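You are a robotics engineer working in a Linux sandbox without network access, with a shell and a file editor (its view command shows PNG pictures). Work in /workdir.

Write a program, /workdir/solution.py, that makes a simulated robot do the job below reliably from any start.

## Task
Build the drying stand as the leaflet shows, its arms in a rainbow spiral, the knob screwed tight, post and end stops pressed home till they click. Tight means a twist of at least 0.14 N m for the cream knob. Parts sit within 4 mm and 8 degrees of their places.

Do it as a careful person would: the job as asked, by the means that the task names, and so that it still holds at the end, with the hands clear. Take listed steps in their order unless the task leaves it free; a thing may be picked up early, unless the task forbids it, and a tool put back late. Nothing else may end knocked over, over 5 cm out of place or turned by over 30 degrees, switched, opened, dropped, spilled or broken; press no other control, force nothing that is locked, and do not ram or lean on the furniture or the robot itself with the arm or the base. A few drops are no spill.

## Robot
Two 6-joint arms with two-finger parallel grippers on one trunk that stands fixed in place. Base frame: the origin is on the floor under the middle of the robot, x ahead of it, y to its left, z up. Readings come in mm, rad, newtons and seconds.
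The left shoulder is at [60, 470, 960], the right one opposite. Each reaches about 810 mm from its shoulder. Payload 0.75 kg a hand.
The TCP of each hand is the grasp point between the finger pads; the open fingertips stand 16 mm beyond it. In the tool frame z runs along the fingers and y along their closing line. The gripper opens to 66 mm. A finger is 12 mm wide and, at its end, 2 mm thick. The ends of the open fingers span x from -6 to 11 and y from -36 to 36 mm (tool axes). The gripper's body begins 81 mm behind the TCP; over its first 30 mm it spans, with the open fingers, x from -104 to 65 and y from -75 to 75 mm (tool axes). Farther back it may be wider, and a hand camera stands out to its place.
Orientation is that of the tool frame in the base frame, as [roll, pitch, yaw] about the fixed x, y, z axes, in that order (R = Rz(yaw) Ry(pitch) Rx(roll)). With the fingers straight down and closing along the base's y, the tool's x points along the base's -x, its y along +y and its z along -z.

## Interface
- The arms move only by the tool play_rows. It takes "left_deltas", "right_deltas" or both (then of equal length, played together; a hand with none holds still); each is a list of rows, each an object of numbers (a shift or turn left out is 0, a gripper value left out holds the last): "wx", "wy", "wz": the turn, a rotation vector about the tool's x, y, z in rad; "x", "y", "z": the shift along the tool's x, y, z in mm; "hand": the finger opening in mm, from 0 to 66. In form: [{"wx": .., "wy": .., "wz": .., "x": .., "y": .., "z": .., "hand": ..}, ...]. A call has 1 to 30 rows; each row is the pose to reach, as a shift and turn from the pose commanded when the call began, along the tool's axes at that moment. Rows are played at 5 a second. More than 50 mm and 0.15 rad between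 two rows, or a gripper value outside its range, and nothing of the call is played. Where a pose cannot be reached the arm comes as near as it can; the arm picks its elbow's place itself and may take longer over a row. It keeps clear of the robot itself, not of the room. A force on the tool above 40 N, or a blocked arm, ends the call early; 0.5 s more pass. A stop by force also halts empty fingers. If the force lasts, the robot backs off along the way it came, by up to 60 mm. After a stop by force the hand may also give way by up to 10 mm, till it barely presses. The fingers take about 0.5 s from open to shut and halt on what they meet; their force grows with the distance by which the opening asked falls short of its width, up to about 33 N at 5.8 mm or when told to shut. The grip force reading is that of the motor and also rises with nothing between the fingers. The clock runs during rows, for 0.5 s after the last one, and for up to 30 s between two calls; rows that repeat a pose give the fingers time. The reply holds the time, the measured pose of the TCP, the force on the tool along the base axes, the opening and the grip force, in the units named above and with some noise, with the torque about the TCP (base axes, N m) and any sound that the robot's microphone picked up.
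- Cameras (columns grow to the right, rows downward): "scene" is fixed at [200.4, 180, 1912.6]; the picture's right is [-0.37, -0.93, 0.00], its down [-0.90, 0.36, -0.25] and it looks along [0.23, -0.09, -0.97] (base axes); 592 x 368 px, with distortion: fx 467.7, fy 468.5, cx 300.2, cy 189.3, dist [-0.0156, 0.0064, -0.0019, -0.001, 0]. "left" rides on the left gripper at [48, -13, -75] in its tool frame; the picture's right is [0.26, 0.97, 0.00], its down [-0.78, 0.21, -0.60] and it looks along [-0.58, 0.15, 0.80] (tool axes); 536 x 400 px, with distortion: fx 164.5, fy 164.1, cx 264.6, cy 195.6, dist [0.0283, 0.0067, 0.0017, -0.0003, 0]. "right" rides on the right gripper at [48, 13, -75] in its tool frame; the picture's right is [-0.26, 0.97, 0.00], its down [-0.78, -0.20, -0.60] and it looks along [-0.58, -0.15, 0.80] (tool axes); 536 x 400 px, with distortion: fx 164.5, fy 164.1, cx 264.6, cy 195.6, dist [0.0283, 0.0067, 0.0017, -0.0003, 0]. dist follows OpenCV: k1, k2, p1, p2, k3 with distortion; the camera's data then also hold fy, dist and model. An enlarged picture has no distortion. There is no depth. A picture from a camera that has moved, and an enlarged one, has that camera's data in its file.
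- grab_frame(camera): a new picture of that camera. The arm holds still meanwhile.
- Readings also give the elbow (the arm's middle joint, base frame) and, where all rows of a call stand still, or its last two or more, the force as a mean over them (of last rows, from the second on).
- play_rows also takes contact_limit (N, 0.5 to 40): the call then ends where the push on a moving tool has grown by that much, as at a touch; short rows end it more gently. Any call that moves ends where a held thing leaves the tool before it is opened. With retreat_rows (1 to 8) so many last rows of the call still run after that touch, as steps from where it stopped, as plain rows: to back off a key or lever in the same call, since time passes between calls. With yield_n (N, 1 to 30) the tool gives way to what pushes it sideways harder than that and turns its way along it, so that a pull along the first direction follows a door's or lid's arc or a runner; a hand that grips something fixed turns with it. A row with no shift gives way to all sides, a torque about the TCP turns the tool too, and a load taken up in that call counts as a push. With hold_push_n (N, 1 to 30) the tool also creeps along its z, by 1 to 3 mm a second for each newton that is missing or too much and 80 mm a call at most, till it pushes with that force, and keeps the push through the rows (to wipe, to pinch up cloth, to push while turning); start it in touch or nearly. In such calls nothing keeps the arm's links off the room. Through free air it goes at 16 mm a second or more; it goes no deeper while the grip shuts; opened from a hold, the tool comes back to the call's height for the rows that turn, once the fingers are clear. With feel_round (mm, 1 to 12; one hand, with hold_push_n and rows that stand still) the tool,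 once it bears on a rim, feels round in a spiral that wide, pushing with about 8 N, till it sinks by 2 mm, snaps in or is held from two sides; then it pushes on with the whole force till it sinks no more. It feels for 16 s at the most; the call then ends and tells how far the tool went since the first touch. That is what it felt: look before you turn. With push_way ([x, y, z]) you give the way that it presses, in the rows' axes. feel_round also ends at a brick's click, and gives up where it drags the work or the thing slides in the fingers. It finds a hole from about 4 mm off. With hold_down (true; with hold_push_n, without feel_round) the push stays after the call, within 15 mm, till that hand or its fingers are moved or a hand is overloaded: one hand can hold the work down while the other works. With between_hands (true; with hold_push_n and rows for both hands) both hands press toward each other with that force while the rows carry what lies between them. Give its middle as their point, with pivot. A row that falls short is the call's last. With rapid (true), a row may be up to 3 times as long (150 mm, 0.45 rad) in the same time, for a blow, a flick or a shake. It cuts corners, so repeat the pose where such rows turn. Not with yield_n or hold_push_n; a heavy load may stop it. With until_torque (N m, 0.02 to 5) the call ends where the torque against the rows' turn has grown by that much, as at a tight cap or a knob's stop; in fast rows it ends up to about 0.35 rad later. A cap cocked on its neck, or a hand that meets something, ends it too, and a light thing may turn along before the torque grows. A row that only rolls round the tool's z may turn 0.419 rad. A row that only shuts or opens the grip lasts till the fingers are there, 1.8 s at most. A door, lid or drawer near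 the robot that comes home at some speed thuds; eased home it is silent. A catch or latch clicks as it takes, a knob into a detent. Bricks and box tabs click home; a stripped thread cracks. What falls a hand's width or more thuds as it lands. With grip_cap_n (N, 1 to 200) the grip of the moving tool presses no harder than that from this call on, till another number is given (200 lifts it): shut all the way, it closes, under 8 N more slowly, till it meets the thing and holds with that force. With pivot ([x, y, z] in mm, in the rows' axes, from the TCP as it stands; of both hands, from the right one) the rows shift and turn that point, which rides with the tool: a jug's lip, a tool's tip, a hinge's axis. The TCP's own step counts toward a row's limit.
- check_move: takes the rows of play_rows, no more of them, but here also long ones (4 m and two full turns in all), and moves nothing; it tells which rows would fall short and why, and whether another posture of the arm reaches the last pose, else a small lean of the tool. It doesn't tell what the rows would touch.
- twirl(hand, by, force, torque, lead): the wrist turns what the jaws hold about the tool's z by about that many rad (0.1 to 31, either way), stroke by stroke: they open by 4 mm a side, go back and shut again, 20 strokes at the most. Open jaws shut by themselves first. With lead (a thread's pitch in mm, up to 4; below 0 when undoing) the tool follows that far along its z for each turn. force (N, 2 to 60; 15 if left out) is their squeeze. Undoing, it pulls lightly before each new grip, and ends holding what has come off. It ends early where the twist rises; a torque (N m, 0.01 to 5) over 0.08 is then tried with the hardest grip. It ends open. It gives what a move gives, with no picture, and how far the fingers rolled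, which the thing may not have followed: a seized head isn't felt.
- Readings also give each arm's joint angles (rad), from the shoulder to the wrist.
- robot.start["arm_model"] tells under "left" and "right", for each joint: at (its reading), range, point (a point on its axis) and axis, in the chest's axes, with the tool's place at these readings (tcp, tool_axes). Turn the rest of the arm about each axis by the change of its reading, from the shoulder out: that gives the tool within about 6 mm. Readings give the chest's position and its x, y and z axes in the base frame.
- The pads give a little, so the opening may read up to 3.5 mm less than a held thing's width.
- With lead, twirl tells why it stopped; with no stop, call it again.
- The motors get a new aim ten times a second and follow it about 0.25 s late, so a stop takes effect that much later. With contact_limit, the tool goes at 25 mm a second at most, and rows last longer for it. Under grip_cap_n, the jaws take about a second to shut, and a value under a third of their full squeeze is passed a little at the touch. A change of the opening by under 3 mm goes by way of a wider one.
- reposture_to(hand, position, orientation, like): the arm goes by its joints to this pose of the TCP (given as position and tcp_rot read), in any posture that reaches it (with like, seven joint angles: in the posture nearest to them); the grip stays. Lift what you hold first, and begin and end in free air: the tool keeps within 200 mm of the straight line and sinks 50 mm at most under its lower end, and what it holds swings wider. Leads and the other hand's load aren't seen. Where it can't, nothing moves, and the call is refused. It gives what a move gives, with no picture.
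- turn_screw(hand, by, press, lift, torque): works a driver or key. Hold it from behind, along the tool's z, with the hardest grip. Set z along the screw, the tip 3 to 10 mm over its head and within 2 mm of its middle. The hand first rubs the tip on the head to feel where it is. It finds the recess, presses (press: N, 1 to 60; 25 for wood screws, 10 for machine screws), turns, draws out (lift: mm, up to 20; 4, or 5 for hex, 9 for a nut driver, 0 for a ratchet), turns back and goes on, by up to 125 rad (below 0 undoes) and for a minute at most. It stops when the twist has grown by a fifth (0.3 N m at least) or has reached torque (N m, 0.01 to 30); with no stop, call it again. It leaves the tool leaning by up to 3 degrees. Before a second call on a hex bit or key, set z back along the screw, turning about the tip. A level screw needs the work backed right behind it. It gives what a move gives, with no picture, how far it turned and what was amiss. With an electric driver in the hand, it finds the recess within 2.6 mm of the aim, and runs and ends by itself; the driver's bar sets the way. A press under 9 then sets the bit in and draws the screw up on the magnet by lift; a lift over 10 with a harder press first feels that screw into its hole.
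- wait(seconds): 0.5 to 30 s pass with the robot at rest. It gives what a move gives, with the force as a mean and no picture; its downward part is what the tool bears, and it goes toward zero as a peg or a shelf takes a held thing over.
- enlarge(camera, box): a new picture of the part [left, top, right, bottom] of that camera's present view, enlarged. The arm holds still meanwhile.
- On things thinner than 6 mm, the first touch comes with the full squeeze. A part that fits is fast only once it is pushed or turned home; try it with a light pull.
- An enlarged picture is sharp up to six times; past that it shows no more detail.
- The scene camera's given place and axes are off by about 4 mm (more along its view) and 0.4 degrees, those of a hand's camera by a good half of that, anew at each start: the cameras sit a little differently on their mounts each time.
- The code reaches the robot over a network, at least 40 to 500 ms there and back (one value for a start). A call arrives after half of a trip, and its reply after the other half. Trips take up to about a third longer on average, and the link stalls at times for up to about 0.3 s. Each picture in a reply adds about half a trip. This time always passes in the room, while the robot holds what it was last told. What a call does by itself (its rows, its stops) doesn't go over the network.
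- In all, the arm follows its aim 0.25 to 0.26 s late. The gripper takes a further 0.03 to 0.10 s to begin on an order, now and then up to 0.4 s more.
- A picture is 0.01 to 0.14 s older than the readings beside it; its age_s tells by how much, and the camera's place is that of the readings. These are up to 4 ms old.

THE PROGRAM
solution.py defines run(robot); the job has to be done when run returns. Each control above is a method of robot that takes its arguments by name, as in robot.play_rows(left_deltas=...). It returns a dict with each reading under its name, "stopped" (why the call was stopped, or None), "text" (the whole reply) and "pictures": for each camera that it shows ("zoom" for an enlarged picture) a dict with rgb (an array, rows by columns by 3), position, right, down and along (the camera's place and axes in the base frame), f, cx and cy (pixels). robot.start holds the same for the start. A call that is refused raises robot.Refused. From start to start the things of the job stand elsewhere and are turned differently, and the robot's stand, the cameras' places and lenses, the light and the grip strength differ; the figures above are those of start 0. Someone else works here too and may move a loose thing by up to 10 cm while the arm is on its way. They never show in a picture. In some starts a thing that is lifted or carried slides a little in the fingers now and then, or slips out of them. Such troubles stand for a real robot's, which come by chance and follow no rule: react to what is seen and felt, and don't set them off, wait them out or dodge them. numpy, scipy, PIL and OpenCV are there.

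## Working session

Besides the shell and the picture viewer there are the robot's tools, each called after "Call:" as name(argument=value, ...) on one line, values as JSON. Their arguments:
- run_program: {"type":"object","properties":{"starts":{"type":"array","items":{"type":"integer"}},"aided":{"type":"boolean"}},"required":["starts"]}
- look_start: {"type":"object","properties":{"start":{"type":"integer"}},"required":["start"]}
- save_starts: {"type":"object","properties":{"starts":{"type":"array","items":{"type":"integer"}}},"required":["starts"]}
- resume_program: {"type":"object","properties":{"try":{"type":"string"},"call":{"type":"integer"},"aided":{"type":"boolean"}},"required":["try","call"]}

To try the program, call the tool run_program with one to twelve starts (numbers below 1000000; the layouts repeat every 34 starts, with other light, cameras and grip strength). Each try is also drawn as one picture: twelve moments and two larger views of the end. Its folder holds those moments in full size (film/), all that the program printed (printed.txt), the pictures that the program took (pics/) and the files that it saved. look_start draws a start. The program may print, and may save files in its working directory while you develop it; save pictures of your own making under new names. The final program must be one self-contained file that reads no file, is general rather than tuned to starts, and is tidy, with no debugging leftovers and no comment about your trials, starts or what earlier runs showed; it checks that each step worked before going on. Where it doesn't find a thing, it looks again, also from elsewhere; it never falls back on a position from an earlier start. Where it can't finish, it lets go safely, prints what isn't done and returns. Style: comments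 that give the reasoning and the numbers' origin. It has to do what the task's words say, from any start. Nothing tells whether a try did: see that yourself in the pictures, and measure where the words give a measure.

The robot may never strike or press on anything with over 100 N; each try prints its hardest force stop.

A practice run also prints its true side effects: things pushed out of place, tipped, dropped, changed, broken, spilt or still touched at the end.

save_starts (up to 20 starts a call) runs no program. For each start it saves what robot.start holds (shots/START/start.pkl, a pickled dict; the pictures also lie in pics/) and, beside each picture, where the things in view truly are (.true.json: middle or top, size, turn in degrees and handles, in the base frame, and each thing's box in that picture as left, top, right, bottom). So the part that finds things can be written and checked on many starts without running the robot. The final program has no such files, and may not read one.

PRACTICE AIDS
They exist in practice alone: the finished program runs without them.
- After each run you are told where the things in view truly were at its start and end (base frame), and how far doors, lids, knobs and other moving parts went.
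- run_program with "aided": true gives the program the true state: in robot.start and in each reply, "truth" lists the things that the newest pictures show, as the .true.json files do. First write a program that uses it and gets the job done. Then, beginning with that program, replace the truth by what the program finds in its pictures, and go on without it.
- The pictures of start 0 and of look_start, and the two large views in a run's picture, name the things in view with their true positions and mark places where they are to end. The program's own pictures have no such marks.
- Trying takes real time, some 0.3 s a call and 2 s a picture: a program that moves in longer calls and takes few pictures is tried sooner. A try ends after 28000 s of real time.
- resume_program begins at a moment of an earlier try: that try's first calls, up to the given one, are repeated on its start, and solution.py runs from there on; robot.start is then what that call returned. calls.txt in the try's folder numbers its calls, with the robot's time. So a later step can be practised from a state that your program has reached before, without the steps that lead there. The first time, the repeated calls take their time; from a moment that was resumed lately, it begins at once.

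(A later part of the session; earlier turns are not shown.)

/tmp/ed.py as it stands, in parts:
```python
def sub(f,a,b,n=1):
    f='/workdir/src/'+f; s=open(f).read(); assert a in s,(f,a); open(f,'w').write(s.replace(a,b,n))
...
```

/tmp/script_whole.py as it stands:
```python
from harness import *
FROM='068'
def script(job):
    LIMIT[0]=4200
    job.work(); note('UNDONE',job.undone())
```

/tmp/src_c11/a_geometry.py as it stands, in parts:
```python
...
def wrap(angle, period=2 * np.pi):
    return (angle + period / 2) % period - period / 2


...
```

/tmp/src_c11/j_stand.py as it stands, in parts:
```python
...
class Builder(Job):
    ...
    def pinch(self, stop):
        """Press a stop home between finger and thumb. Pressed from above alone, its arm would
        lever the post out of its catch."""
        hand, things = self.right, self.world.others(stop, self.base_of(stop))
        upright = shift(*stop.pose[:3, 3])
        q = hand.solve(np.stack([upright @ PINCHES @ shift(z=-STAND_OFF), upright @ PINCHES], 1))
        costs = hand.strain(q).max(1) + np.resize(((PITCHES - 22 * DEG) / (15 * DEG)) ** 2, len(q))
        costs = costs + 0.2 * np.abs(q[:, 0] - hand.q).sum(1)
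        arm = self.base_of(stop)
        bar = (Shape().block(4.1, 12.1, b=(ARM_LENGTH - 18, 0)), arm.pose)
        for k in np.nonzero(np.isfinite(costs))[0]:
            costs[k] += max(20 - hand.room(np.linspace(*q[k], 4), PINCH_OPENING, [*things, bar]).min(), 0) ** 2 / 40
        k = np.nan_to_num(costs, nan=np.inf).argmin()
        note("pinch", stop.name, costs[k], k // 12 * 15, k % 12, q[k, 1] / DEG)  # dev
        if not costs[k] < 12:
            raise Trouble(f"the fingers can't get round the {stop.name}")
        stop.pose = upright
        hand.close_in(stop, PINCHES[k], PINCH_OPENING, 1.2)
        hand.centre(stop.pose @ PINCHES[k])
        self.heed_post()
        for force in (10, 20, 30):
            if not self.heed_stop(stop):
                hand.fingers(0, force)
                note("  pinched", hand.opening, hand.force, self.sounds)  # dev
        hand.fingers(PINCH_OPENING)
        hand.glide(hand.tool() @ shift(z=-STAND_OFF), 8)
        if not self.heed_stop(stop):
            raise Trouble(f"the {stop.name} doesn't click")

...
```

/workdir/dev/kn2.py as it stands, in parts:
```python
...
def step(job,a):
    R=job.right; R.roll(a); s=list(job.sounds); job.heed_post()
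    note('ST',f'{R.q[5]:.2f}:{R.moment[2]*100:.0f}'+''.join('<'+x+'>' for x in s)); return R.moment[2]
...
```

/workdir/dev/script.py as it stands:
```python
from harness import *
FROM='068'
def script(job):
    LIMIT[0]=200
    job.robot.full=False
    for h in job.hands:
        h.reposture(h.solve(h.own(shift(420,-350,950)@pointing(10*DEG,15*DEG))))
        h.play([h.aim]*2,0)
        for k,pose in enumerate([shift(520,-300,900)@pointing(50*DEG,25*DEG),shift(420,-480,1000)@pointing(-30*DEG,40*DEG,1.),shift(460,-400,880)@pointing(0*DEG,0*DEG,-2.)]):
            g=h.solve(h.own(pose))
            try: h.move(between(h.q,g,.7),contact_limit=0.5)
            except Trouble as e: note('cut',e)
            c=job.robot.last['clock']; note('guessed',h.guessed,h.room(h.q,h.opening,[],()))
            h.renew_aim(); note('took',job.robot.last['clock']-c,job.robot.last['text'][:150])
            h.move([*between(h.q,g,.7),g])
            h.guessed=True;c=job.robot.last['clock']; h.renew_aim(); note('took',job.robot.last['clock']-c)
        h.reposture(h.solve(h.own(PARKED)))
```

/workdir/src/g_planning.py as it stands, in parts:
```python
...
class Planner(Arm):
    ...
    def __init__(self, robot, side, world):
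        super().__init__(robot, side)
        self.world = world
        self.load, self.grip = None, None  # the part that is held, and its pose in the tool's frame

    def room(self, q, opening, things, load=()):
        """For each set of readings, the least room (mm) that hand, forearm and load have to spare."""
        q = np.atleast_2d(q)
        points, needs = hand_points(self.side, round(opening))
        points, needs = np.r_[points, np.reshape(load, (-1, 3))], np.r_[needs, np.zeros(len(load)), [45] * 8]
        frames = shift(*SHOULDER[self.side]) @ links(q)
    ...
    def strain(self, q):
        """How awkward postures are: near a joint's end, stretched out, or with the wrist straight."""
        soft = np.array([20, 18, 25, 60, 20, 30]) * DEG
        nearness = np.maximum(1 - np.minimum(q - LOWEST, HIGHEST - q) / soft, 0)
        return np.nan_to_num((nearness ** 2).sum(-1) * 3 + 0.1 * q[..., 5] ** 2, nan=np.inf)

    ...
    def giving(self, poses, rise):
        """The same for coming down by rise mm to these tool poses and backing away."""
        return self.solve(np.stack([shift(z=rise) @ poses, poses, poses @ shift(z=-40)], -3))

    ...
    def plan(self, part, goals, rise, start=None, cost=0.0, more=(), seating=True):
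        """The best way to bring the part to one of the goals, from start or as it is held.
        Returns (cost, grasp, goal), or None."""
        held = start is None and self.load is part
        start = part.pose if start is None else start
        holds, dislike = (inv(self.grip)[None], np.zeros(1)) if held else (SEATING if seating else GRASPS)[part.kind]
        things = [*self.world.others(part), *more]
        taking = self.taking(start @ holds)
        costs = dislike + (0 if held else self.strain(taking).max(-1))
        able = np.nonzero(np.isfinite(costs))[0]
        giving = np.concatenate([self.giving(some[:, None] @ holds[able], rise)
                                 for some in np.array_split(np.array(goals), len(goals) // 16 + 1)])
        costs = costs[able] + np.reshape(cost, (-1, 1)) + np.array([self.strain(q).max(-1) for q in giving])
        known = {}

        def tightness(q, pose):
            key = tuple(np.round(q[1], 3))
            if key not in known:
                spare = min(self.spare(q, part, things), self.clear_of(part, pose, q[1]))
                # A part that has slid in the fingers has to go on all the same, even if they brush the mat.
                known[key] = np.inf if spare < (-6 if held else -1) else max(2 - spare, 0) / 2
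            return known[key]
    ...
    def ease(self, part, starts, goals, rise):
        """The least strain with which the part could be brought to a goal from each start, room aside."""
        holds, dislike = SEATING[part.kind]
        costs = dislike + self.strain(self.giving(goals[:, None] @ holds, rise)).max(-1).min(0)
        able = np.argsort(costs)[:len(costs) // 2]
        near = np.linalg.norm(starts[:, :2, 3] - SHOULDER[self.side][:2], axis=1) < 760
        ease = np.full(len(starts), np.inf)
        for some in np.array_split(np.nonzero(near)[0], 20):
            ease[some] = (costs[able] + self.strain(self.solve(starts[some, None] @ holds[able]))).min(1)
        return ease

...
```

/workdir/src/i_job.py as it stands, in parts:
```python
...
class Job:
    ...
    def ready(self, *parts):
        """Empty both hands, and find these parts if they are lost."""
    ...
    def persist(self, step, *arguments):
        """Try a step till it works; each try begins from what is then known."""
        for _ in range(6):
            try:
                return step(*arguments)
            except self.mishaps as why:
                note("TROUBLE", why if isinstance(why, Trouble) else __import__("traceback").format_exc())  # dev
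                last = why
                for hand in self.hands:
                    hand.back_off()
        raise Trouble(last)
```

```bash
cd /workdir; cat runs/069_start0/log.txt | cut -c1-200; cp /tmp/script_whole.py dev/script.py
```

```text
   3 REPLY stopped in row 1 (right hand): the force on the tool changed by as much as was asked
   3    move right 8 [-88.2 329.0 -266.2 415.6 -162.7 -1027.6] bias [0.0 0.0 0.0 0.0 0.0 0.0] [3.3 0.3 -0.8]
   3 cut the right hand was stopped: stopped in row 1 (right hand): the force on the tool changed by as much as was asked; the commanded pose now lies on the row's line, as far along as the tool got
   3 guessed True [40.0]
   4    renewed [-0.2 -0.4 0.5 0.0 -0.1 -0.2] [0.5 0.9 0.3]
   4 took 0.80 clock: 5.2
left_position: [324.1, 142.4, 995.9]
left_tcp_rot: [3.124, -0.014, 3.138]
left_force: [-0.9, 0.7, -0.2]
left_moment: [-0.02, 0.0, 0.0]
left
   5    move right 9 [-1.6 1.1 -1.6 3.1 2.6 -0.9] bias [0.0 0.0 0.0 0.0 0.0 0.0] [-5.0 -0.5 0.5]
   6    renewed [-0.1 -0.6 0.8 0.8 -2.7 -1.6] [-0.9 -0.1 -0.6]
   6 took 0.80
   7 REPLY stopped in row 1 (right hand): the force on the tool changed by as much as was asked
   7    move right 25 [-40.2 -608.4 495.3 -1047.6 8.8 2984.5] bias [0.0 0.0 0.0 0.0 0.0 0.0] [-0.6 -0.2 0.4]
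   7 cut the right hand was stopped: stopped in row 1 (right hand): the force on the tool changed by as much as was asked; the commanded pose now lies on the row's line, as far along as the tool got
   7 guessed True [40.0]
   8    renewed [0.2 0.1 -0.1 -0.1 -0.0 0.3] [-0.5 0.3 0.3]
   8 took 0.80 clock: 10.3
left_position: [324.2, 142.3, 995.9]
left_tcp_rot: [3.124, -0.014, 3.138]
left_force: [-1.2, 0.1, -0.7]
left_moment: [0.0, -0.04, 0.01]
le
   9    move right 26 [1.0 -0.0 2.4 -8.0 -0.5 6.7] bias [0.0 0.0 0.0 0.0 0.0 0.0] [4.1 1.5 0.8]
  10    renewed [0.2 0.4 -0.5 0.3 3.6 2.3] [0.4 0.3 -0.9]
  10 took 0.80
  11 REPLY stopped in row 2 (right hand): the force on the tool changed by as much as was asked
  11    move right 38 [-40.0 569.1 -433.1 670.4 289.2 -3958.1] bias [0.0 0.0 0.0 0.0 0.0 0.0] [2.6 -0.1 0.1]
  11 cut the right hand was stopped: stopped in row 2 (right hand): the force on the tool changed by as much as was asked; the commanded pose now lies on the row's line, as far along as the tool got
  11 guessed True [40.0]
  12    renewed [-0.3 0.5 -1.0 0.7 0.9 1.1] [0.8 0.9 -0.3]
  12 took 0.80 clock: 19.1
left_position: [324.3, 142.2, 995.9]
left_tcp_rot: [3.122, -0.014, 3.138]
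left_force: [-0.7, 0.6, -0.4]
left_moment: [-0.02, -0.01, -0.02]
  14    move right 39 [-1.8 -3.3 2.4 -1.2 -3.1 0.4] bias [0.0 0.0 0.0 0.0 0.0 0.0] [-5.0 -0.3 0.1]
  15    renewed [-0.2 -0.6 1.0 -0.0 -0.3 -0.2] [-2.2 -0.3 -0.3]
  15 took 0.80
  19 REPLY stopped in row 1 (left hand): the force on the tool changed by as much as was asked
  19    move left 8 [91.1 332.2 -268.8 -414.2 -158.0 1027.6] bias [0.0 0.0 0.0 0.0 0.0 0.0] [4.5 -1.9 0.0]
  19 cut the left hand was stopped: stopped in row 1 (left hand): the force on the tool changed by as much as was asked; the commanded pose now lies on the row's line, as far along as the tool got
  19 guessed True [40.0]
  20    renewed [-0.3 0.3 -0.0 0.6 -2.2 -0.7] [3.1 -0.5 0.0]
  20 took 0.80 clock: 36.2
left_position: [420.0, 348.1, 940.1]
left_tcp_rot: [-3.141, 0.239, 2.951]
left_force: [3.1, -0.5, 0.0]
left_moment: [0.02, 0.1, 0.01]
left
  21    move left 9 [-2.0 -1.8 -1.2 1.1 2.4 1.3] bias [0.0 0.0 0.0 0.0 0.0 0.0] [-5.2 0.6 0.1]
  22    renewed [0.5 1.0 -1.9 -0.7 1.7 2.5] [2.5 0.1 0.5]
  22 took 1.00
  23 REPLY stopped in row 1 (left hand): the force on the tool changed by as much as was asked
  23    move left 25 [36.7 -608.2 491.3 1054.2 11.5 -2988.0] bias [0.0 0.0 0.0 0.0 0.0 0.0] [-0.7 -0.3 0.3]
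  23 cut the left hand was stopped: stopped in row 1 (left hand): the force on the tool changed by as much as was asked; the commanded pose now lies on the row's line, as far along as the tool got
  23 guessed True [40.0]
  24    renewed [-0.0 -0.3 0.7 -0.4 -3.2 0.4] [1.2 0.0 0.3]
  24 took 0.80 clock: 41.6
left_position: [519.5, 301.2, 899.2]
left_tcp_rot: [-3.138, 0.438, 2.279]
left_force: [1.2, 0.0, 0.3]
left_moment: [0.06, 0.07, -0.02]
lef
  25    move left 26 [5.3 -4.5 4.0 1.1 -0.7 3.7] bias [0.0 0.0 0.0 0.0 0.0 0.0] [4.1 -0.9 0.7]
  26    renewed [0.6 0.3 -1.0 -7.7 3.1 1.2] [0.8 -0.3 -1.1]
  26 took 0.80
  27 REPLY stopped in row 2 (left hand): the force on the tool changed by as much as was asked
  27    move left 38 [46.9 565.7 -430.5 -677.7 284.8 3971.6] bias [0.0 0.0 0.0 0.0 0.0 0.0] [0.8 0.1 0.3]
  27 cut the left hand was stopped: stopped in row 2 (left hand): the force on the tool changed by as much as was asked; the commanded pose now lies on the row's line, as far along as the tool got
  27 guessed True [40.0]
  28    renewed [0.7 -0.6 0.5 -1.1 -1.5 2.9] [1.5 -0.3 0.3]
  28 took 0.80 clock: 50.2
left_position: [420.4, 478.3, 998.4]
left_tcp_rot: [-2.536, 0.354, -1.506]
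left_force: [1.5, -0.3, 0.3]
left_moment: [0.0, 0.05, 0.0]
left
  30    move left 39 [-1.1 1.9 -6.4 2.3 0.3 -2.8] bias [0.0 0.0 0.0 0.0 0.0 0.0] [-5.1 0.4 -0.2]
  31    renewed [-0.3 0.8 -1.3 0.6 2.4 -0.6] [0.5 -0.7 -0.1]
  31 took 0.80
  32 END real 45 clock 62.30
```

```bash
cd /workdir; nproc; free -m; df -h . | tail -1; ls runs/068_start12 runs/068_start12/pics | head -30; head -c 1500 runs/068_start12/calls.txt; grep -h "END real" runs/068_*/log.txt
```

```text
2
               total        used        free      shared  buff/cache   available
Mem:            3984         398        3469          13         382        3585
Swap:              0           0           0
/dev/vda        252G  7.8G   74G  10% /
runs/068_start12:
calls.txt
film
film.png
log.txt
ov
pics
printed.txt
solution.py
survey_65.pkl

runs/068_start12/pics:
000_left.json
000_left.png
000_right.json
000_right.png
000_scene.json
000_scene.png
005_right.json
005_right.png
006_zoom.json
006_zoom.png
007_zoom.json
007_zoom.png
008_left.json
008_left.png
009_zoom.json
009_zoom.png
010_zoom.json
010_zoom.png
1 2.3 s reposture_to
2 4.2 s reposture_to
3 6.1 s play_rows
4 6.4 s grab_frame
5 7.0 s enlarge
6 7.5 s enlarge
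7 8.0 s grab_frame
8 8.5 s enlarge
9 9.1 s enlarge
10 14.1 s play_rows
11 14.5 s grab_frame
12 15.0 s enlarge
13 15.5 s enlarge
14 16.0 s grab_frame
15 16.6 s enlarge
16 17.1 s enlarge
17 22.9 s play_rows
18 23.3 s grab_frame
19 23.8 s enlarge
20 24.3 s enlarge
21 24.9 s grab_frame
22 25.4 s enlarge
23 25.9 s enlarge
24 32.2 s play_rows
25 32.5 s grab_frame
26 33.1 s enlarge
27 33.6 s enlarge
28 34.1 s grab_frame
29 34.7 s enlarge
30 35.2 s enlarge
31 38.5 s play_rows
32 38.9 s grab_frame
33 39.4 s enlarge
34 40.0 s enlarge
35 40.5 s grab_frame
36 41.0 s enlarge
37 41.6 s enlarge
38 44.8 s play_rows
39 45.2 s grab_frame
40 45.7 s enlarge
41 46.3 s enlarge
42 46.8 s grab_frame
43 47.3 s enlarge
44 47.9 s enlarge
45 54.1 s play_rows
46 54.5 s grab_frame
47 55.0 s enlarge
48 55.5 s enlarge
49 56.1 s grab_frame
50 56.6 s enlarge
51 57.2 s enlarge
52 63.0 s play_rows
53 63.3 s grab_frame
54 63.9 s enlarge
55 64.4 s enlarge
56 64.9 s grab_frame
57 65.5 s enlarge
58 66.0 s enlarge
59 71.1 s play_rows
60 71.4 s grab_frame
61 72.0 s enlarge
62 72.5 s enlarge
63 73.0 s grab_frame
64 73.6 s enlarge
65 74.1 s enlarge
66 105.6 s wait
67 109.5 s play_rows
68 111.8 s play_rows
69 112.1 s enlarge
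70 114.2 s play_rows
71 114.6 s enlarge
72 116.9 s play_rows
73 118.2 s play_rows
74 119.4 s play_rows
75 119.8 s enlarge
76 121.7 s play_rows
77 124.0 s play_rows
78 124.3 s enlarge
79 128 990 END real 2913 clock 1764.20
 994 END real 2898 clock 1764.40
1409 END real 3938 clock 2261.20
 572 END real 1221 clock 800.80
1007 END real 2662 clock 1567.80
1153 END real 3174 clock 1618.00
1277 END real 3862 clock 1816.00
1096 END real 2926 clock 1649.40
1116 END real 3392 clock 1668.00
```

```bash
cd /workdir; cat src/d_views.py | sed -n 1,75p; cat src/e_finding.py; ls dev/*.py | tr '\n' ' '
```

```text
from c_shapes import *

# ---------------------------------------------------- pictures and edge fits


class View:
    """A picture of a hand's camera, with the readings at which it was taken."""

    def __init__(self, picture, arm):
        self.arm, self.rgb = arm, picture["rgb"]
        self.size = np.array(self.rgb.shape[1::-1])
        self.focal = np.array([picture["f"], picture.get("fy", picture["f"])])
        self.centre = np.array([picture["cx"], picture["cy"]])
        self.distortion = picture.get("dist")
        self.q = joints_for(shift(*-SHOULDER[arm.side]) @ camera_pose(picture) @ inv(arm.mount))
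        self.fingers = fingers_shape(arm.opening)
        self.screens = [(self.fingers, np.eye(4))]  # what rides on the tool and hides things

    def pose(self):
        return self.arm.tool(self.q) @ self.arm.lens()

    def pixels(self, points):
        """Where points given in the camera's frame lie in the picture."""
        x, y = np.moveaxis(points[..., :2] / np.maximum(points[..., 2:], 1e-3), -1, 0)
        if self.distortion is not None:
            k1, k2, p1, p2 = self.distortion[:4]
            x, y = np.clip(x, -3, 3), np.clip(y, -3, 3)
            r2 = x * x + y * y
            gain = 1 + k1 * r2 + k2 * r2 * r2
            x, y = (x * gain + 2 * p1 * x * y + p2 * (r2 + 2 * x * x),
                    y * gain + 2 * p2 * x * y + p1 * (r2 + 2 * y * y))
        return np.stack([x, y], -1) * self.focal + self.centre

    def within(self, pixels, border=3):
        return ((pixels > border) & (pixels < self.size - 1 - border)).all(-1)

    @functools.lru_cache(24)
    def blurred(self, sigma):
        return cv2.GaussianBlur(self.rgb, (0, 0), sigma)

    def open_area(self):
        """255 where neither a finger nor the picture's border is."""
        area = np.full(self.rgb.shape[:2], 255, np.uint8)
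        for _, _, corners in self.fingers.solids:
            points = np.concatenate([corners[:, None] * (1 - t) + corners[None] * t for t in (0, 0.25, 0.5)])
            points = carry(inv(self.arm.lens()), points.reshape(-1, 3))
            pixels = np.clip(self.pixels(points[points[:, 2] > 5]), -2e4, 2e4)
            cv2.fillConvexPoly(area, cv2.convexHull(pixels.astype(np.int32)), 0)
        grow = 2 * int(self.focal[0] / 50) + 1
        return cv2.erode(area, np.ones((grow, grow), np.uint8), borderValue=0)

    def sighted(self, shape, pose, others=(), gap=3):
        """The shape's edge points that can be seen, about gap pixels apart; poses are the camera's."""
        points, tangents = shape.outline(inv(pose)[:3, 3])
        near = carry(pose, points)
        pixels = self.pixels(near)
        keep = np.nonzero((near[:, 2] > 15) & self.within(pixels))[0]
        keep = keep[np.unique((pixels[keep] / gap).astype(int) @ [1, 10000], return_index=True)[1]]
        for other, place in [*((s, inv(self.arm.lens()) @ p) for s, p in self.screens), *others]:
            if len(keep):
                back = inv(place)
                keep = keep[~other.hides(carry(back, near[keep]), back[:3, 3])]
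        return points[keep], tangents[keep]

    def edges_across(self, pixels, normals, reach):
        """For each point the four clearest edges along its normal: their offsets and clearness (0 to 1)."""
        offsets, clearness = np.zeros((2, len(pixels), 4))
        levels = np.clip(np.ceil(np.log2(reach / 4)), 0, 4).astype(int)
        for level in np.unique(levels):
            k = levels == level
            step, sigma = ((0.5, 0.7), (0.7, 0.8), (1.0, 1.2), (2.0, 2.0), (3.0, 3.0))[level]
            count = int(4 * 2 ** level / step) + 2
            along = np.arange(-count, count + 1) * step
            lines = []
from d_views import *

# ------------------------------------------------------- finding the parts
# The leaflet's order of the arms, bottom first, with their hues in degrees.
HUES = {"red": 0, "orange": 27, "yellow": 50, "green": 135, "blue": 210, "purple": 270}
CELL = 1.5  # mm a pixel in top views
WHOLE_TABLE = np.array([[150.0, -850.0], [850.0, 700.0]])


class TopView:
    """Pictures laid onto the table, rows along x and columns along y."""

    def __init__(self, region, floor=lambda x, y: MAT_TOP + 0 * x):
        self.corner = np.array(region[0], float)
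        self.size = (np.ceil((np.array(region[1]) - self.corner) / CELL / 4) * 4).astype(int)
        # Projected at every fourth cell, and filled in between.
        self.x, self.y = np.meshgrid(*[c + CELL * (np.arange(0, n, 4) + 1.5) for c, n in zip(self.corner, self.size)],
                                     indexing="ij")
        self.floor = floor(self.x, self.y)

    def lay(self, view, height):
        """The part of the map that the view shows, its colours at that height, and their worth."""
        camera = view.pose()
        near = carry(inv(camera), np.stack([self.x, self.y, self.floor + height], -1))
        pixels = view.pixels(near)
        steep = (camera[2, 3] - self.floor - height) / np.linalg.norm(near, axis=-1)
        coarse = near[..., 2] / view.focal[0] / np.maximum(steep, 0.05)  # mm a pixel
        worth = view.within(pixels, 0) * (near[..., 2] > 20) * (steep > 0.4) * steep ** 2 / (1 + (coarse / 1.5) ** 4)
        rows, columns = np.nonzero(worth > 0.01)
        if len(rows) < 20:
            return None
        part = np.s_[rows.min():rows.max() + 1, columns.min():columns.max() + 1]
        pixels, worth = (cv2.resize(a[part].astype(np.float32), None, fx=4, fy=4) for a in (pixels, worth))
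        sigma = float(np.clip(np.round(0.8 * CELL / np.median(coarse[rows, columns])) / 2, 0.5, 4))
        colours = cv2.remap(view.blurred(sigma), pixels, None, cv2.INTER_LINEAR)
        worth *= cv2.erode(cv2.remap(view.open_area, pixels, None, cv2.INTER_NEAREST), np.ones((3, 3))) > 0
        return tuple(slice(4 * s.start, 4 * s.stop) for s in part), colours, worth

    def colours(self, views, height=0.0):
        total = np.zeros((*self.size, 4), np.float32)
        for part, colours, worth in filter(None, (self.lay(v, height) for v in views)):
            total[part] += np.dstack([colours * worth[..., None], worth])
        return (total[..., :3] / (total[..., 3:] + 1e-6)).astype(np.uint8)

    def edges(self, views, height):
        """Edges that all pictures show at this height, as vectors of twice their direction."""
        total = np.zeros((*self.size, 3), np.float32)
        for part, colours, worth in filter(None, (self.lay(v, height) for v in views)):
            along_x, along_y = (cv2.Sobel(colours, cv2.CV_32F, *d, scale=1 / 8) for d in ((0, 1), (1, 0)))
            xx, yy, xy = ((a * b) @ np.ones(3, np.float32)
                          for a, b in ((along_x, along_x), (along_y, along_y), (along_x, along_y)))
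            gain = worth / (xx + yy + 8 ** 2)
            total[part] += np.dstack([(xx - yy) * gain, 2 * xy * gain, worth])
        return total[..., :2] / (total[..., 2:] + 0.02)

    def matches(self, edges, shape, rest, height, headings):
        """The best places and headings for the shape's outline from above, lying as rest says."""
        points, tangents = shape.outline(inv(rest)[:3, :3] @ [0, 0, 1e4])
        points, tangents = carry(rest, points), tangents @ rest[:3, :3].T
        keep = (np.abs(points[:, 2] - height) < 7.5) & (np.abs(tangents[:, 2]) < 0.5)
        points, directions = points[keep], np.arctan2(tangents[keep, 1], tangents[keep, 0]) + np.pi / 2
        middle = np.r_[(points.min(0) + points.max(0))[:2] / 2, 0]
        half = int(np.linalg.norm((points - middle)[:, :2], axis=1).max() / CELL) + 2
        best, angles = np.full(self.size, -1.0, np.float32), np.zeros(self.size)
        for angle in headings:
            cells = np.round(carry(turn(2, angle), points - middle)[:, :2] / CELL).astype(int) + half
            cells, first = np.unique(cells, axis=0, return_index=True)
            score = 0
            for k, wave in enumerate((np.cos, np.sin)):
                kernel = np.zeros((2 * half + 1,) * 2, np.float32)
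                kernel[tuple(cells.T)] = wave(2 * (directions[first] + angle)) / len(cells)
                score = score + cv2.filter2D(edges[..., k], -1, kernel, borderType=cv2.BORDER_CONSTANT)
            angles[score > best] = angle
            best = np.maximum(best, score)
        found = []
        for _ in range(40):
            cell = np.unravel_index(best.argmax(), best.shape)
            found.append((best[cell], shift(*(self.corner + CELL * np.array(cell))) @ turn(2, angles[cell])
                          @ shift(*-middle) @ rest))
            cv2.circle(best, (int(cell[1]), int(cell[0])), 8, -1, -1)
        return found


def hue_and_depth(colours):
    hue, saturation, value = cv2.split(cv2.cvtColor(colours, cv2.COLOR_RGB2HSV))
    return hue * 2.0, saturation / 255, value


def align_roughly(arms, views):
    """First estimate of the arms' errors: a spot on the table must lie alike in all pictures."""
    top, sift, height = TopView(WHOLE_TABLE), cv2.SIFT_create(300, contrastThreshold=0.02), 8.0
    spots, looks, source = [], [], []
    for k, view in enumerate(views):
        laid = top.lay(view, height)
        if laid:
            part, colours, worth = laid
            inner = cv2.erode((worth > 0.02).astype(np.uint8), np.ones((7, 7)), borderValue=0)
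            keys, descriptors = sift.detectAndCompute(colours.max(2), inner)
            for key, descriptor in zip(keys, [] if descriptors is None else descriptors):
                cell = np.array(key.pt[::-1]) + [part[0].start, part[1].start]
                spots.append([*(top.corner + CELL * cell), MAT_TOP + height, key.size, key.angle])
                looks.append(descriptor / np.linalg.norm(descriptor))
                source.append(k)
    spots, looks, source = np.array(spots), np.array(looks), np.array(source)
    # The readings are off by up to 6 degrees, which is some 40 mm on the table for either picture.
    likeness = looks @ looks.T * ((cdist(spots[:, :2], spots[:, :2]) < 80) & (source[:, None] < source))
    one, two = np.nonzero(likeness > 0.85)
    alike = ((np.abs(np.log(spots[one, 3] / spots[two, 3])) < 0.3) & (np.abs(wrap(spots[one, 4] - spots[two, 4], 360)) < 20)
             & (cdist(*[[v.q for v in views]] * 2)[source[one], source[two]] > 0.1))
    one, two = one[alike], two[alike]
    if len(one) < 40:
        raise Trouble("the pictures have too little in common")
    model = joint_model(arms, views, [np.eye(4)])
    spread = np.tile(ERROR_SPREAD, len(arms))
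    near = carry(model(np.r_[0 * spread, 0, 0, 0])[source, 0], spots[:, None, :3])

    def misses(x):
        cameras = inv(model(np.r_[x * spread, 0, 0, 0])[:, 0])[source]
        eyes, points = cameras[:, :3, 3], carry(cameras, near)[:, 0]
        places = eyes + (points - eyes) * (MAT_TOP + height - eyes[:, 2:]) / (points - eyes)[:, 2:]
        return (places[one] - places[two])[:, :2]

    x = np.zeros(len(spread))
    for tolerance in (40, 30, 20, 14, 10, 7, 5, 4, 3, 3):
        off = misses(x)
        slopes = np.stack([(misses(x + e) - off) / 1e-3 for e in np.eye(len(x)) * 1e-3], -1)
        weights = 1 / (1 + (off ** 2).sum(1) / tolerance ** 2) ** 2 / (3 + tolerance) ** 2
        x -= np.linalg.solve(np.eye(len(x)) + np.einsum("p,pui,puj->ij", weights, slopes, slopes),
                             x + np.einsum("p,pui,pu->i", weights, slopes, off))
    model(np.r_[x * spread, 0, 0, 0], adopt=True)


def joint_model(arms, views, poses):
    """The model for fitting each arm's errors together with a shift and turn of each flat-lying thing."""
    count = len(arms) * len(ERROR_SPREAD)
    owner = np.array([arms.index(view.arm) for view in views])
    q, poses = np.array([view.q for view in views]), np.array(poses)

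    def model(x, adopt=False):
        errors, moves = x[:count].reshape(len(arms), -1), x[count:].reshape(-1, 3).T
        moved = turn(2, moves[2]) @ poses
        moved[:, :3, 3] = poses[:, :3, 3] + np.c_[moves[0], moves[1], 0 * moves[0]]
        cameras = np.zeros((len(views), 4, 4))
        for k, arm in enumerate(arms):
            cameras[owner == k] = arm.tool(q[owner == k], errors[k]) @ arm.lens(errors[k])
            if adopt:
                arm.errors = errors[k]
        return moved if adopt else inv(cameras)[:, None] @ moved
    return model


def align_finely(arms, views, shapes, poses, slack):
    """Fit the arms' errors and the poses of flat-lying things to all edges in all pictures."""
    model = joint_model(arms, views, poses)
    spread = np.r_[np.tile(ERROR_SPREAD, len(arms)), np.tile([10, 10, 0.1], len(poses))]
    search = slack * np.r_[np.tile(ERROR_SPREAD, len(arms)) / 12, np.tile([1, 1, 0.01], len(poses))]
    start = np.r_[np.ravel([arm.errors for arm in arms]), np.zeros(3 * len(poses))]
    return model(fit(views, shapes, model, spread, search, start=start)[0], adopt=True)
dev/circ.py dev/ed.py dev/harness.py dev/kin.py dev/kn.py dev/kn2.py dev/ov.py dev/script.py dev/shapes0.py dev/t1.py dev/t10.py dev/t11.py dev/t12.py dev/t13.py dev/t14.py dev/t15.py dev/t16.py dev/t17.py dev/t18.py dev/t19.py dev/t2.py dev/t20.py dev/t21.py dev/t22.py dev/t23.py dev/t24.py dev/t25.py dev/t3.py dev/t4.py dev/t40.py dev/t41.py dev/t5.py dev/t6.py dev/t7.py dev/t8.py dev/t9.py dev/tools.py dev/vis.py 
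```

```bash
cd /workdir; cat src/f_world.py; cat dev/t21.py; cat dev/ov.py
```

```text
from e_finding import *

# ------------------------------------------------------ what lies where
FLAT, FLIPPED, LYING = np.eye(4), turn(0, np.pi), turn(1, np.pi / 2)
# The ways a thing may lie: its pose over the floor, the height of its clearest outline from
# above, and the headings to try (degrees: step and range). The first way is the usual one.
RESTS = {
    "foot": [(FLAT, 10, 1, 1)],
    "dish": [(FLAT, 20, 1, 1), (shift(z=18) @ FLIPPED, 14, 1, 1)],
    "arm": [(FLAT, 14, 3, 360), (shift(z=19) @ FLIPPED, 20, 3, 360), (shift(z=13) @ turn(0, np.pi / 2), 20, 3, 360)],
    "cradle": [(FLAT, 3, 1.5, 180)],
    "post": [(shift(z=7) @ LYING, 14, 2, 360)],
    "sleeve": [(FLAT, 60, 1, 1), (shift(z=13) @ LYING, 14, 6, 180)],
    "knob": [(FLAT, 20, 1, 1), (shift(z=16.5) @ LYING, 14, 10, 360)],
    "collar": [(FLAT, 10, 1, 1)],
    "stop": [(FLAT, 20, 1, 1), (shift(z=9.5) @ LYING, 10, 10, 360)],
}
IN_CRADLE = shift(-100.3, 0, 18.6) @ LYING
STOPS = [f"{colour} arm's stop" for colour in HUES]
SURE = 0.55  # share of a part's outline that must lie on edges for it to be found
SEEN = 0.4  # and for it to count as being where it was expected; anything else gives about 0.2


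class Part:
    def __init__(self, name, kind):
        self.name, self.kind = name, kind
        self.pose, self.state = None, "lost"  # or "loose", "held", "fitted"

    @property
    def shape(self):
        return SHAPES[self.kind]

    @property
    def middle(self):
        return carry(self.pose, self.shape.middle)[0]


def refine(views, things, frame, spread, search=None, others=(), rounds=6):
    """Fit one motion to all the things (shape, pose); spread and search are along the frame's axes.
    Returns the motion, and the share of the outlines on edges in all pictures and in the last."""
    cameras = inv(np.array([view.pose() for view in views]))[:, None]
    shapes, poses = zip(*things, *others)
    poses, moving = np.array(poses), np.arange(len(poses))[:, None, None] < len(things)
    back = np.linalg.inv(frame)  # in full, or rounding errors would grow from fit to fit

    def motion(x):
        return frame @ twist(x) @ back

    x, hits, counts = fit(views, shapes, lambda x: cameras @ np.where(moving, motion(x) @ poses, poses),
                          np.array(spread, float), search, rounds, wanted=len(things))
    return motion(x), hits.sum() / max(counts.sum(), 25), hits[-1].sum() / max(counts[-1].sum(), 25)


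def best_of(views, things, motions, frame, spread, search, others=()):
    """Refine the things' pose after each of these motions, till one fits well. Earlier ones are likelier."""
    best = FLAT, -1, -1
    for start in motions:
        motion, share, last = refine(views, [(shape, start @ pose) for shape, pose in things], start @ frame,
                                     spread, search, others)
        if share > best[1] + 0.06:
            best = motion @ start, share, last
        if best[1] > 0.6:
            break
    return best


def spiral(step, rings):
    """Level shifts on a grid, the smallest first."""
    steps = sorted(itertools.product(range(-rings, rings + 1), repeat=2), key=np.linalg.norm)
    return shift(*np.transpose(steps) * step)


def best_views(views, point, count=8):
    """The pictures that show this place largest and from above."""
    def worth(view):
        camera = view.pose()
        near = carry(inv(camera), point)[0]
        pixel = view.pixels(near)
        if near[2] < 20 or not view.within(pixel, 10) or not view.open_area[int(pixel[1]), int(pixel[0])]:
            return 0
        return view.focal[0] * (camera[2, 3] - point[2]) / np.dot(near, near)
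    return sorted([v for v in views if worth(v) > 0], key=worth)[-count:]


class World:
    """The mat and the parts, as last seen."""

    def __init__(self):
        kinds = {**{kind: kind for kind in RESTS if kind not in ("arm", "stop")},
                 **dict.fromkeys(HUES, "arm"), **dict.fromkeys(STOPS, "stop")}
        self.parts = {name: Part(name, kind) for name, kind in kinds.items()}
        self.mat, self.scenery = None, Scenery()

    def inside_mat(self, x, y):
        """How far a place is within the mat's edge; below zero outside."""
        back = inv(self.mat)
        return np.minimum(*[MAT_SIZE[k] / 2 - np.abs(back[k, 0] * x + back[k, 1] * y + back[k, 3]) for k in (0, 1)])

    def floor(self, x, y):
        if self.mat is None:
            return MAT_TOP + 0 * x
        return np.where(self.inside_mat(x, y) > 0, MAT_TOP, TABLE_TOP)

    def others(self, *parts, around=None):
        """Shape and pose of all things but these that lie or stand somewhere known."""
        return [(p.shape, p.pose) for p in self.parts.values() if p not in parts and p.state in ("loose", "fitted")
                and (around is None or np.linalg.norm(p.middle - around) < 120 + p.shape.radius)]

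    def taken(self, shape, pose):
        """Would a thing there share room with a part that is known already?"""
        inwards = shape.middle - shape.edges[::3, :3]
        points = carry(pose, shape.edges[::3, :3] + 5 * inwards / np.linalg.norm(inwards, axis=1)[:, None])
        return any(np.mean(other.distance(carry(inv(place), points)) < 0) > 0.15
                   for other, place in self.others(around=carry(pose, shape.middle)[0]))

    def guesses(self, kind, views, top, maps, ways):
        """Rough poses for a part of this kind, the likeliest first."""
        cradle = self.parts["cradle"]
        if kind == "post" and cradle.state == "loose":
            yield from (cradle.pose @ turn(2, way) @ IN_CRADLE for way in (0, np.pi))
        for rest, height, step, span in RESTS[kind][ways]:
            if height not in maps:
                maps[height] = top.edges(views, height)
            for score, pose in top.matches(maps[height], SHAPES[kind], rest, height, np.arange(0, span, step) * DEG):
                if score > 0.15:
                    yield shift(z=self.floor(*carry(pose, SHAPES[kind].middle)[0, :2])) @ pose

    def checked(self, shape, pose, views):
        """Fit a guess to the pictures, flat as guessed and then free to lean. Returns share and pose."""
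        middle = carry(pose, shape.middle)[0]
        near, others = best_views(views, middle), self.others(around=middle)
        if not near:
            return 0, pose
        best, tip = (0, pose), 4 / shape.radius
        # Before the mat is known the arms' errors are too, so that heights and tilts mean little.
        for leaning in (True,) if self.mat is None else (False, True):
            motion, share, _ = refine(near, [(shape, pose)], shift(*middle),
                                      [5, 5, 4, 2 * tip, 2 * tip, 0.1] if leaning else [5, 5, 1.5, 1e-3, 1e-3, 0.1],
                                      [2, 2, 2, tip, tip, 0.02] if leaning else [2, 2, 1, 0, 0, 0.02], others, 5)
            if self.mat is None or share > best[0] + 0.04 and abs(carry(motion, middle)[0, 2] - middle[2]) < 5 + 3 * leaning:
                best = share, motion @ pose
            if best[0] > 0.7 or self.mat is None or abs(self.inside_mat(*middle[:2])) > shape.radius + 3:
                break  # only across the mat's edge may a part lean
        near = best_views(views, carry(best[1], POST_LENGTH * UP)[0], 4)
        if shape is SHAPES["post"] and near:  # its two ends differ by the stud alone
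            stud = refine(near, [(SHAPES["stud"], best[1])], best[1] @ shift(z=POST_LENGTH), [1, 1, 1, 1e-3, 1e-3, 1e-3])[1]
            note("stud", best[0], stud)  # dev
            return best[0] + 0.3 * (stud - 0.5), best[1]
        return best

    def search(self, views, kinds=RESTS, region=WHOLE_TABLE, sure=SURE):
        """Look for the lost parts of these kinds: big ones first, and the usual way of lying first."""
        top, maps = TopView(region, self.floor), {}
        for ways, kind in itertools.product((slice(0, 1), slice(1, None)), kinds):
            shape, lost = SHAPES[kind], [p for p in self.parts.values() if p.kind == kind and p.state == "lost"]
            found = []
            for pose in self.guesses(kind, views, top, maps, ways) if lost else ():
                if not self.taken(shape, pose):
                    found.append(self.checked(shape, pose, views))
                good = sum(f[0] > sure for f in found) >= len(lost)
                if (len(found) >= 2 * len(lost) + (3 if good else 14)
                        or sum(f[0] > 0.7 for f in found) >= len(lost) + (kind == "post")):
                    break
            for share, pose in sorted(found, key=lambda f: -f[0]):
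                if share > sure and lost and not self.taken(shape, pose):
                    part = self.parts[colour_of(views, pose)] if kind == "arm" else lost[0]
                    if part in lost:
                        lost.remove(part)
                        self.found(part, pose)
                        note("found", part.name, share, pose[:3, 3], lean(pose) / DEG)  # dev
                elif share > 0.42: note("rejected", kind, share, pose[:3, 3])  # dev

    def found(self, part, pose):
        if part.kind == "sleeve" and lean(pose) > 45 * DEG and pose[0, 2] > 0:
            pose = pose @ shift(z=60) @ FLIPPED  # either end will do as its top; the nearer is easier
        part.pose, part.state = pose, "loose"
        if self.mat is not None:
            place = carry(inv(self.mat), part.middle)[0]
            self.scenery.gaps += [place + 20 * UP] * int(self.scenery.distance(place) < 30)

    def find_mat(self, views):
        top = TopView(WHOLE_TABLE)
        headings = np.arange(-12, 12.1, 0.5) * DEG
        mat = shift(z=MAT_TOP) @ top.matches(top.edges(views, 0), SHAPES["mat"], FLAT, 0, headings)[0][1]
        self.mat = refine(views, [(SHAPES["mat"], mat)], mat, [8, 8, 0.01, 1e-5, 1e-5, 0.02],
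                          [3, 3, 0, 0, 0, 0.005])[0] @ mat

    def calibrate(self, arms, views, slack):
        """Fit the arms' errors to the parts that lie flat, well within the mat or well off it."""
        flat = [p for p in self.parts.values() if p.state == "loose" and lean(p.pose) < 6 * DEG
                and np.ptp(self.floor(*carry(p.pose, p.shape.edges[:, :3])[:, :2].T)) == 0]
        if len(flat) < 4:
            raise Trouble("too few parts are in sight")
        poses = [shift(*p.pose[:2, 3], self.floor(*p.middle[:2])) @ turn(2, heading(p.pose)) for p in flat]
        for part, pose in zip(flat, align_finely(arms, views, [p.shape for p in flat], poses, slack)):
            part.pose = pose

    def take_stock(self, arms, views):
        """From the first pictures: the arms' errors, by the big parts, and then all that lies there."""
        align_roughly(arms, views)
        self.search(views, ["foot", "dish", "arm"], sure=0.3)
        self.calibrate(arms, views, 2.0)
        self.calibrate(arms, views, 0.7)
        self.find_mat(views)
        for part in self.parts.values():
            part.state = "lost"
        self.search(views)
        self.calibrate(arms, views, 0.4)


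def colour_of(views, pose):
    """The colour of the arm that lies there, from the hues along its bar."""
    points = carry(pose, [(x, 0, 8) for x in range(20, 105, 5)])
    colours = []
    for view in best_views(views, carry(pose, SHAPES["arm"].middle)[0]):
        pixels = view.pixels(carry(inv(view.pose()), points))
        columns, rows = pixels[view.within(pixels)].round().astype(int).T
        colours.append(view.rgb[rows, columns][view.open_area[rows, columns] > 0])
    hue, saturation, _ = hue_and_depth(np.concatenate(colours)[None])
    mean = np.angle(np.sum(saturation * np.exp(1j * hue * DEG)), deg=True)
    return min(HUES, key=lambda name: abs(wrap(mean - HUES[name], 360)))
from tools import *
from i_job import *
def mkjob(s):
    st,log=pickle.load(open(f'/workdir/runs/011_start{s}/survey.pkl','rb'))
    errs,W=pickle.load(open(f'/tmp/world{s}.pkl','rb'))
    J=Job(type('R',(),{'start':st,'Refused':KeyError})); J.world=W; J.parts=W.parts; W.scenery=Scenery(); [W.found(p,p.pose) for p in W.parts.values() if p.state=="loose"]
    for h,e in zip(J.hands,errs): h.world=W; h.errors=e
    return J
def tilt(g,pose):
    T=pose@g; return round(np.arcsin(-T[2,0])/DEG)
import i_job,h_hand
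i_job.note=n=lambda *a:None; n.checkpoint=n
def fake(J,out):
    def shift_part(part,hand,plan,spots,costs):
        out.append(f'[{part.name[:3]} {hand.side[0]}{plan[0]:.1f}]'); part.pose=plan[2]
    J.shift_part=shift_part; J.call=lambda h:None
    for h in J.hands:
        h.grab=h.let_go=h.look_at=h.read_socket=lambda *a:None
        def drag(goal,h=h): out.append(f'<{h.side[0]} {goal[0,3]:.0f},{goal[1,3]:.0f}>'); J.parts['foot'].pose=goal
        h.drag=drag
        def take(part,g): 
            plan=J.right.plan(part,*J.seats(part)); out.append(f'{part.name[:3]}:{plan[0]:.1f}t{tilt(g,plan[2])}')
        h.take=take
if __name__=='__main__':
  for s in (STARTS if len(sys.argv)<2 else map(int,sys.argv[1:])):
    J=mkjob(s); out=[]; t=time.time(); fake(J,out)
    try: J.place_foot()
    except Trouble as e: print(s,out,e); continue
    for name in list(PLACES)[1:]:
        p=J.parts[name]
        try:
            if p.state=='loose': J.fetch(p)
        except Trouble as e: out.append(name+':NONE')
        p.pose,p.state=J.seats(p)[0][0],'fitted'
    print(s,round(time.time()-t),' '.join(out),flush=True)
# ov.py RUN from to [cols] [scale] : montage of overlays
import sys,glob,cv2,os
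from tools import grid,rundir
d=rundir(sys.argv[1]); a=sys.argv[2]
fs=sorted(glob.glob(d+'/ov/*.jpg')); n=lambda f:int(os.path.basename(f)[:4])
if ',' in a: fs=[f for f in fs if n(f) in map(int,a.strip(',').split(','))]; rest=sys.argv[3:]
else: fs=[f for f in fs if int(a)<=n(f)<=int(sys.argv[3])]; rest=sys.argv[4:]
grid([cv2.imread(f) for f in fs],int(rest[0]) if rest else 3,scale=float(rest[1]) if len(rest)>1 else .8); print([n(f) for f in fs])
```

```bash
cd /workdir; cat > /tmp/e.py <<'EOF'
from ed import *
sub('e_finding.py','''    likeness = looks @ looks.T * ((cdist(spots[:, :2], spots[:, :2]) < 80) & (source[:, None] < source))
    one, two = np.nonzero(likeness > 0.85)
    alike = ((np.abs(np.log(spots[one, 3] / spots[two, 3])) < 0.3) & (np.abs(wrap(spots[one, 4] - spots[two, 4], 360)) < 20)
''','''    one, two = np.nonzero(looks @ looks.T > 0.85)
    alike = ((np.linalg.norm(spots[one, :2] - spots[two, :2], axis=1) < 80) & (source[one] < source[two])
             & (np.abs(np.log(spots[one, 3] / spots[two, 3])) < 0.3) & (np.abs(wrap(spots[one, 4] - spots[two, 4], 360)) < 20)
''')
sub('g_planning.py','''        costs = dislike + self.strain(self.giving(goals[:, None] @ holds, rise)).max(-1).min(0)
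''','''        costs = dislike + np.min([self.strain(self.giving(goal @ holds, rise)).max(-1) for goal in goals], axis=0)
''')
sub('g_planning.py','''        self.load, self.grip = None, None  # the part that is held, and its pose in the tool's frame
''','''        self.load, self.grip = None, None  # the part that is held, and its pose in the tool's frame
        self.whim, self.chance = 0.0, np.random.default_rng(0)

    def whims(self, count):
        """Chance costs for so many choices, lest a step that has failed be tried the same way again."""
        return self.whim * self.chance.random(count)
''')
sub('g_planning.py','''        costs = dislike + (0 if held else self.strain(taking).max(-1))
''','''        costs = dislike + (0 if held else self.strain(taking).max(-1) + self.whims(len(holds)))
''')
sub('g_planning.py','''        costs = costs[able] + np.reshape(cost, (-1, 1)) + np.array([self.strain(q).max(-1) for q in giving])
''','''        costs = costs[able] + (cost + self.whims(len(goals)))[:, None] + np.array([self.strain(q).max(-1) for q in giving])
''')
sub('j_stand.py','''        costs = costs + 0.2 * np.abs(q[:, 0] - hand.q).sum(1)
''','''        costs = costs + 0.2 * np.abs(q[:, 0] - hand.q).sum(1) + hand.whims(len(q))
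''')
sub('i_job.py','''        """Try a step till it works; each try begins from what is then known."""
        for _ in range(6):
            try:
                return step(*arguments)
''','''        """Try a step till it works. Each try begins from what is then known, and late ones with a new grasp."""
        for failures in range(8):
            self.right.whim = self.left.whim = 2.0 * (failures > 1)
            try:
                if failures in (3, 6):
                    self.ready()
                return step(*arguments)
''')
EOF
PYTHONPATH=/tmp python3 /tmp/e.py; cd dev; export PYTHONPATH=$PYTHONPATH:/workdir/src:/workdir/dev; sed -i 's/^H={h.side/for h in job.hands: h.whim,h.chance=0.,np.random.default_rng(0)\nH={h.side/' /tmp/mem.py; python3 /tmp/mem.py & python3 t21.py 0 2 5 8; wait
```

```text
import peak 93 now 93 anon 44 0
views peak 143 now 143 anon 92 1
rough peak 243 now 186 anon 128 3
[ 0.01  0.01 -0.   -0.03 -0.02 -0.02]
search peak 214 now 214 anon 153 10
cal peak 221 now 221 anon 160 12
mat peak 250 now 212 anon 151 19
0 24 [red r2.0] [yel r2.4] <l 487,-7> <r 477,-127> <r 476,-367> <r 466,-512> [kno r0.5] pos:1.2t55 [dis l0.8] dis:0.6t30 [sle l0.8] sle:1.9t55 red:0.1t-15 [ora l1.9] ora:0.9t-25 yel:0.3t-10 [gre l2.2] gre:1.7t-20 blu:0.4t-15 [pur l2.1] pur:0.7t-10 col:1.2t25 kno:0.0t0 red:0.1t10 ora:0.2t20 yel:0.1t10 gre:1.0t30 blu:0.1t15 pur:0.5t25
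search2 peak 229 now 229 anon 169 40
cal peak 237 now 203 anon 142 42
lane peak 203 now 202 anon 142 42
plan red peak 202 now 202 anon 142 42
relay red peak 285 now 202 anon 142 43
plan post peak 202 now 202 anon 142 43
relay post peak 267 now 221 anon 160 49
plan dish peak 221 now 221 anon 160 49
relay dish peak 265 now 202 anon 142 51
plan red arm's stop peak 202 now 202 anon 142 51
2 30 [col r0.2] [red r2.0] [yel r2.2] <r 391,-68> <r 385,-308> <r 458,-501> pos:1.5t55 [dis l0.2] dis:0.6t30 [sle l1.0] sle:2.3t55 red:0.4t-15 [ora l4.9] ora:0.9t-25 yel:1.0t-20 [gre l0.6] gre:0.4t5 blu:0.3t-15 [pur l0.7] pur:0.3t5 col:0.0t-5 kno:0.0t0 red:0.4t20 ora:0.1t10 yel:0.1t15 gre:0.1t5 blu:0.1t10 pur:0.1t5
relay red arm's stop peak 278 now 229 anon 169 54
5 30 [red r1.4] [yel r1.9] <r 428,-125> <r 428,-365> <r 418,-585> pos:1.9t60 [dis l0.4] dis:0.7t30 [sle l1.1] sle:2.6t55 red:2.7t-15 [ora l1.2] ora:0.6t10 yel:0.1t-5 [gre l1.2] gre:0.5t5 blu:0.5t-15 [pur l1.3] pur:0.6t-10 col:0.1t5 kno:0.6t0 red:0.1t15 ora:0.2t0 yel:0.1t5 gre:0.1t15 blu:0.3t20 pur:0.1t5
8 29 [red r1.6] [yel r1.7] <l 381,-75> <r 380,-315> <r 470,-485> pos:1.6t60 [dis l0.3] dis:0.6t30 [sle l0.8] sle:2.1t55 red:0.8t-15 [ora l0.9] ora:0.9t10 yel:0.4t-10 [gre l0.6] gre:0.1t0 blu:0.2t-10 [pur l1.2] pur:0.7t0 [col l3.1] col:0.1t5 kno:0.0t0 red:0.4t20 ora:0.1t10 yel:0.1t15 gre:0.1t5 blu:0.5t10 pur:0.1t5
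```

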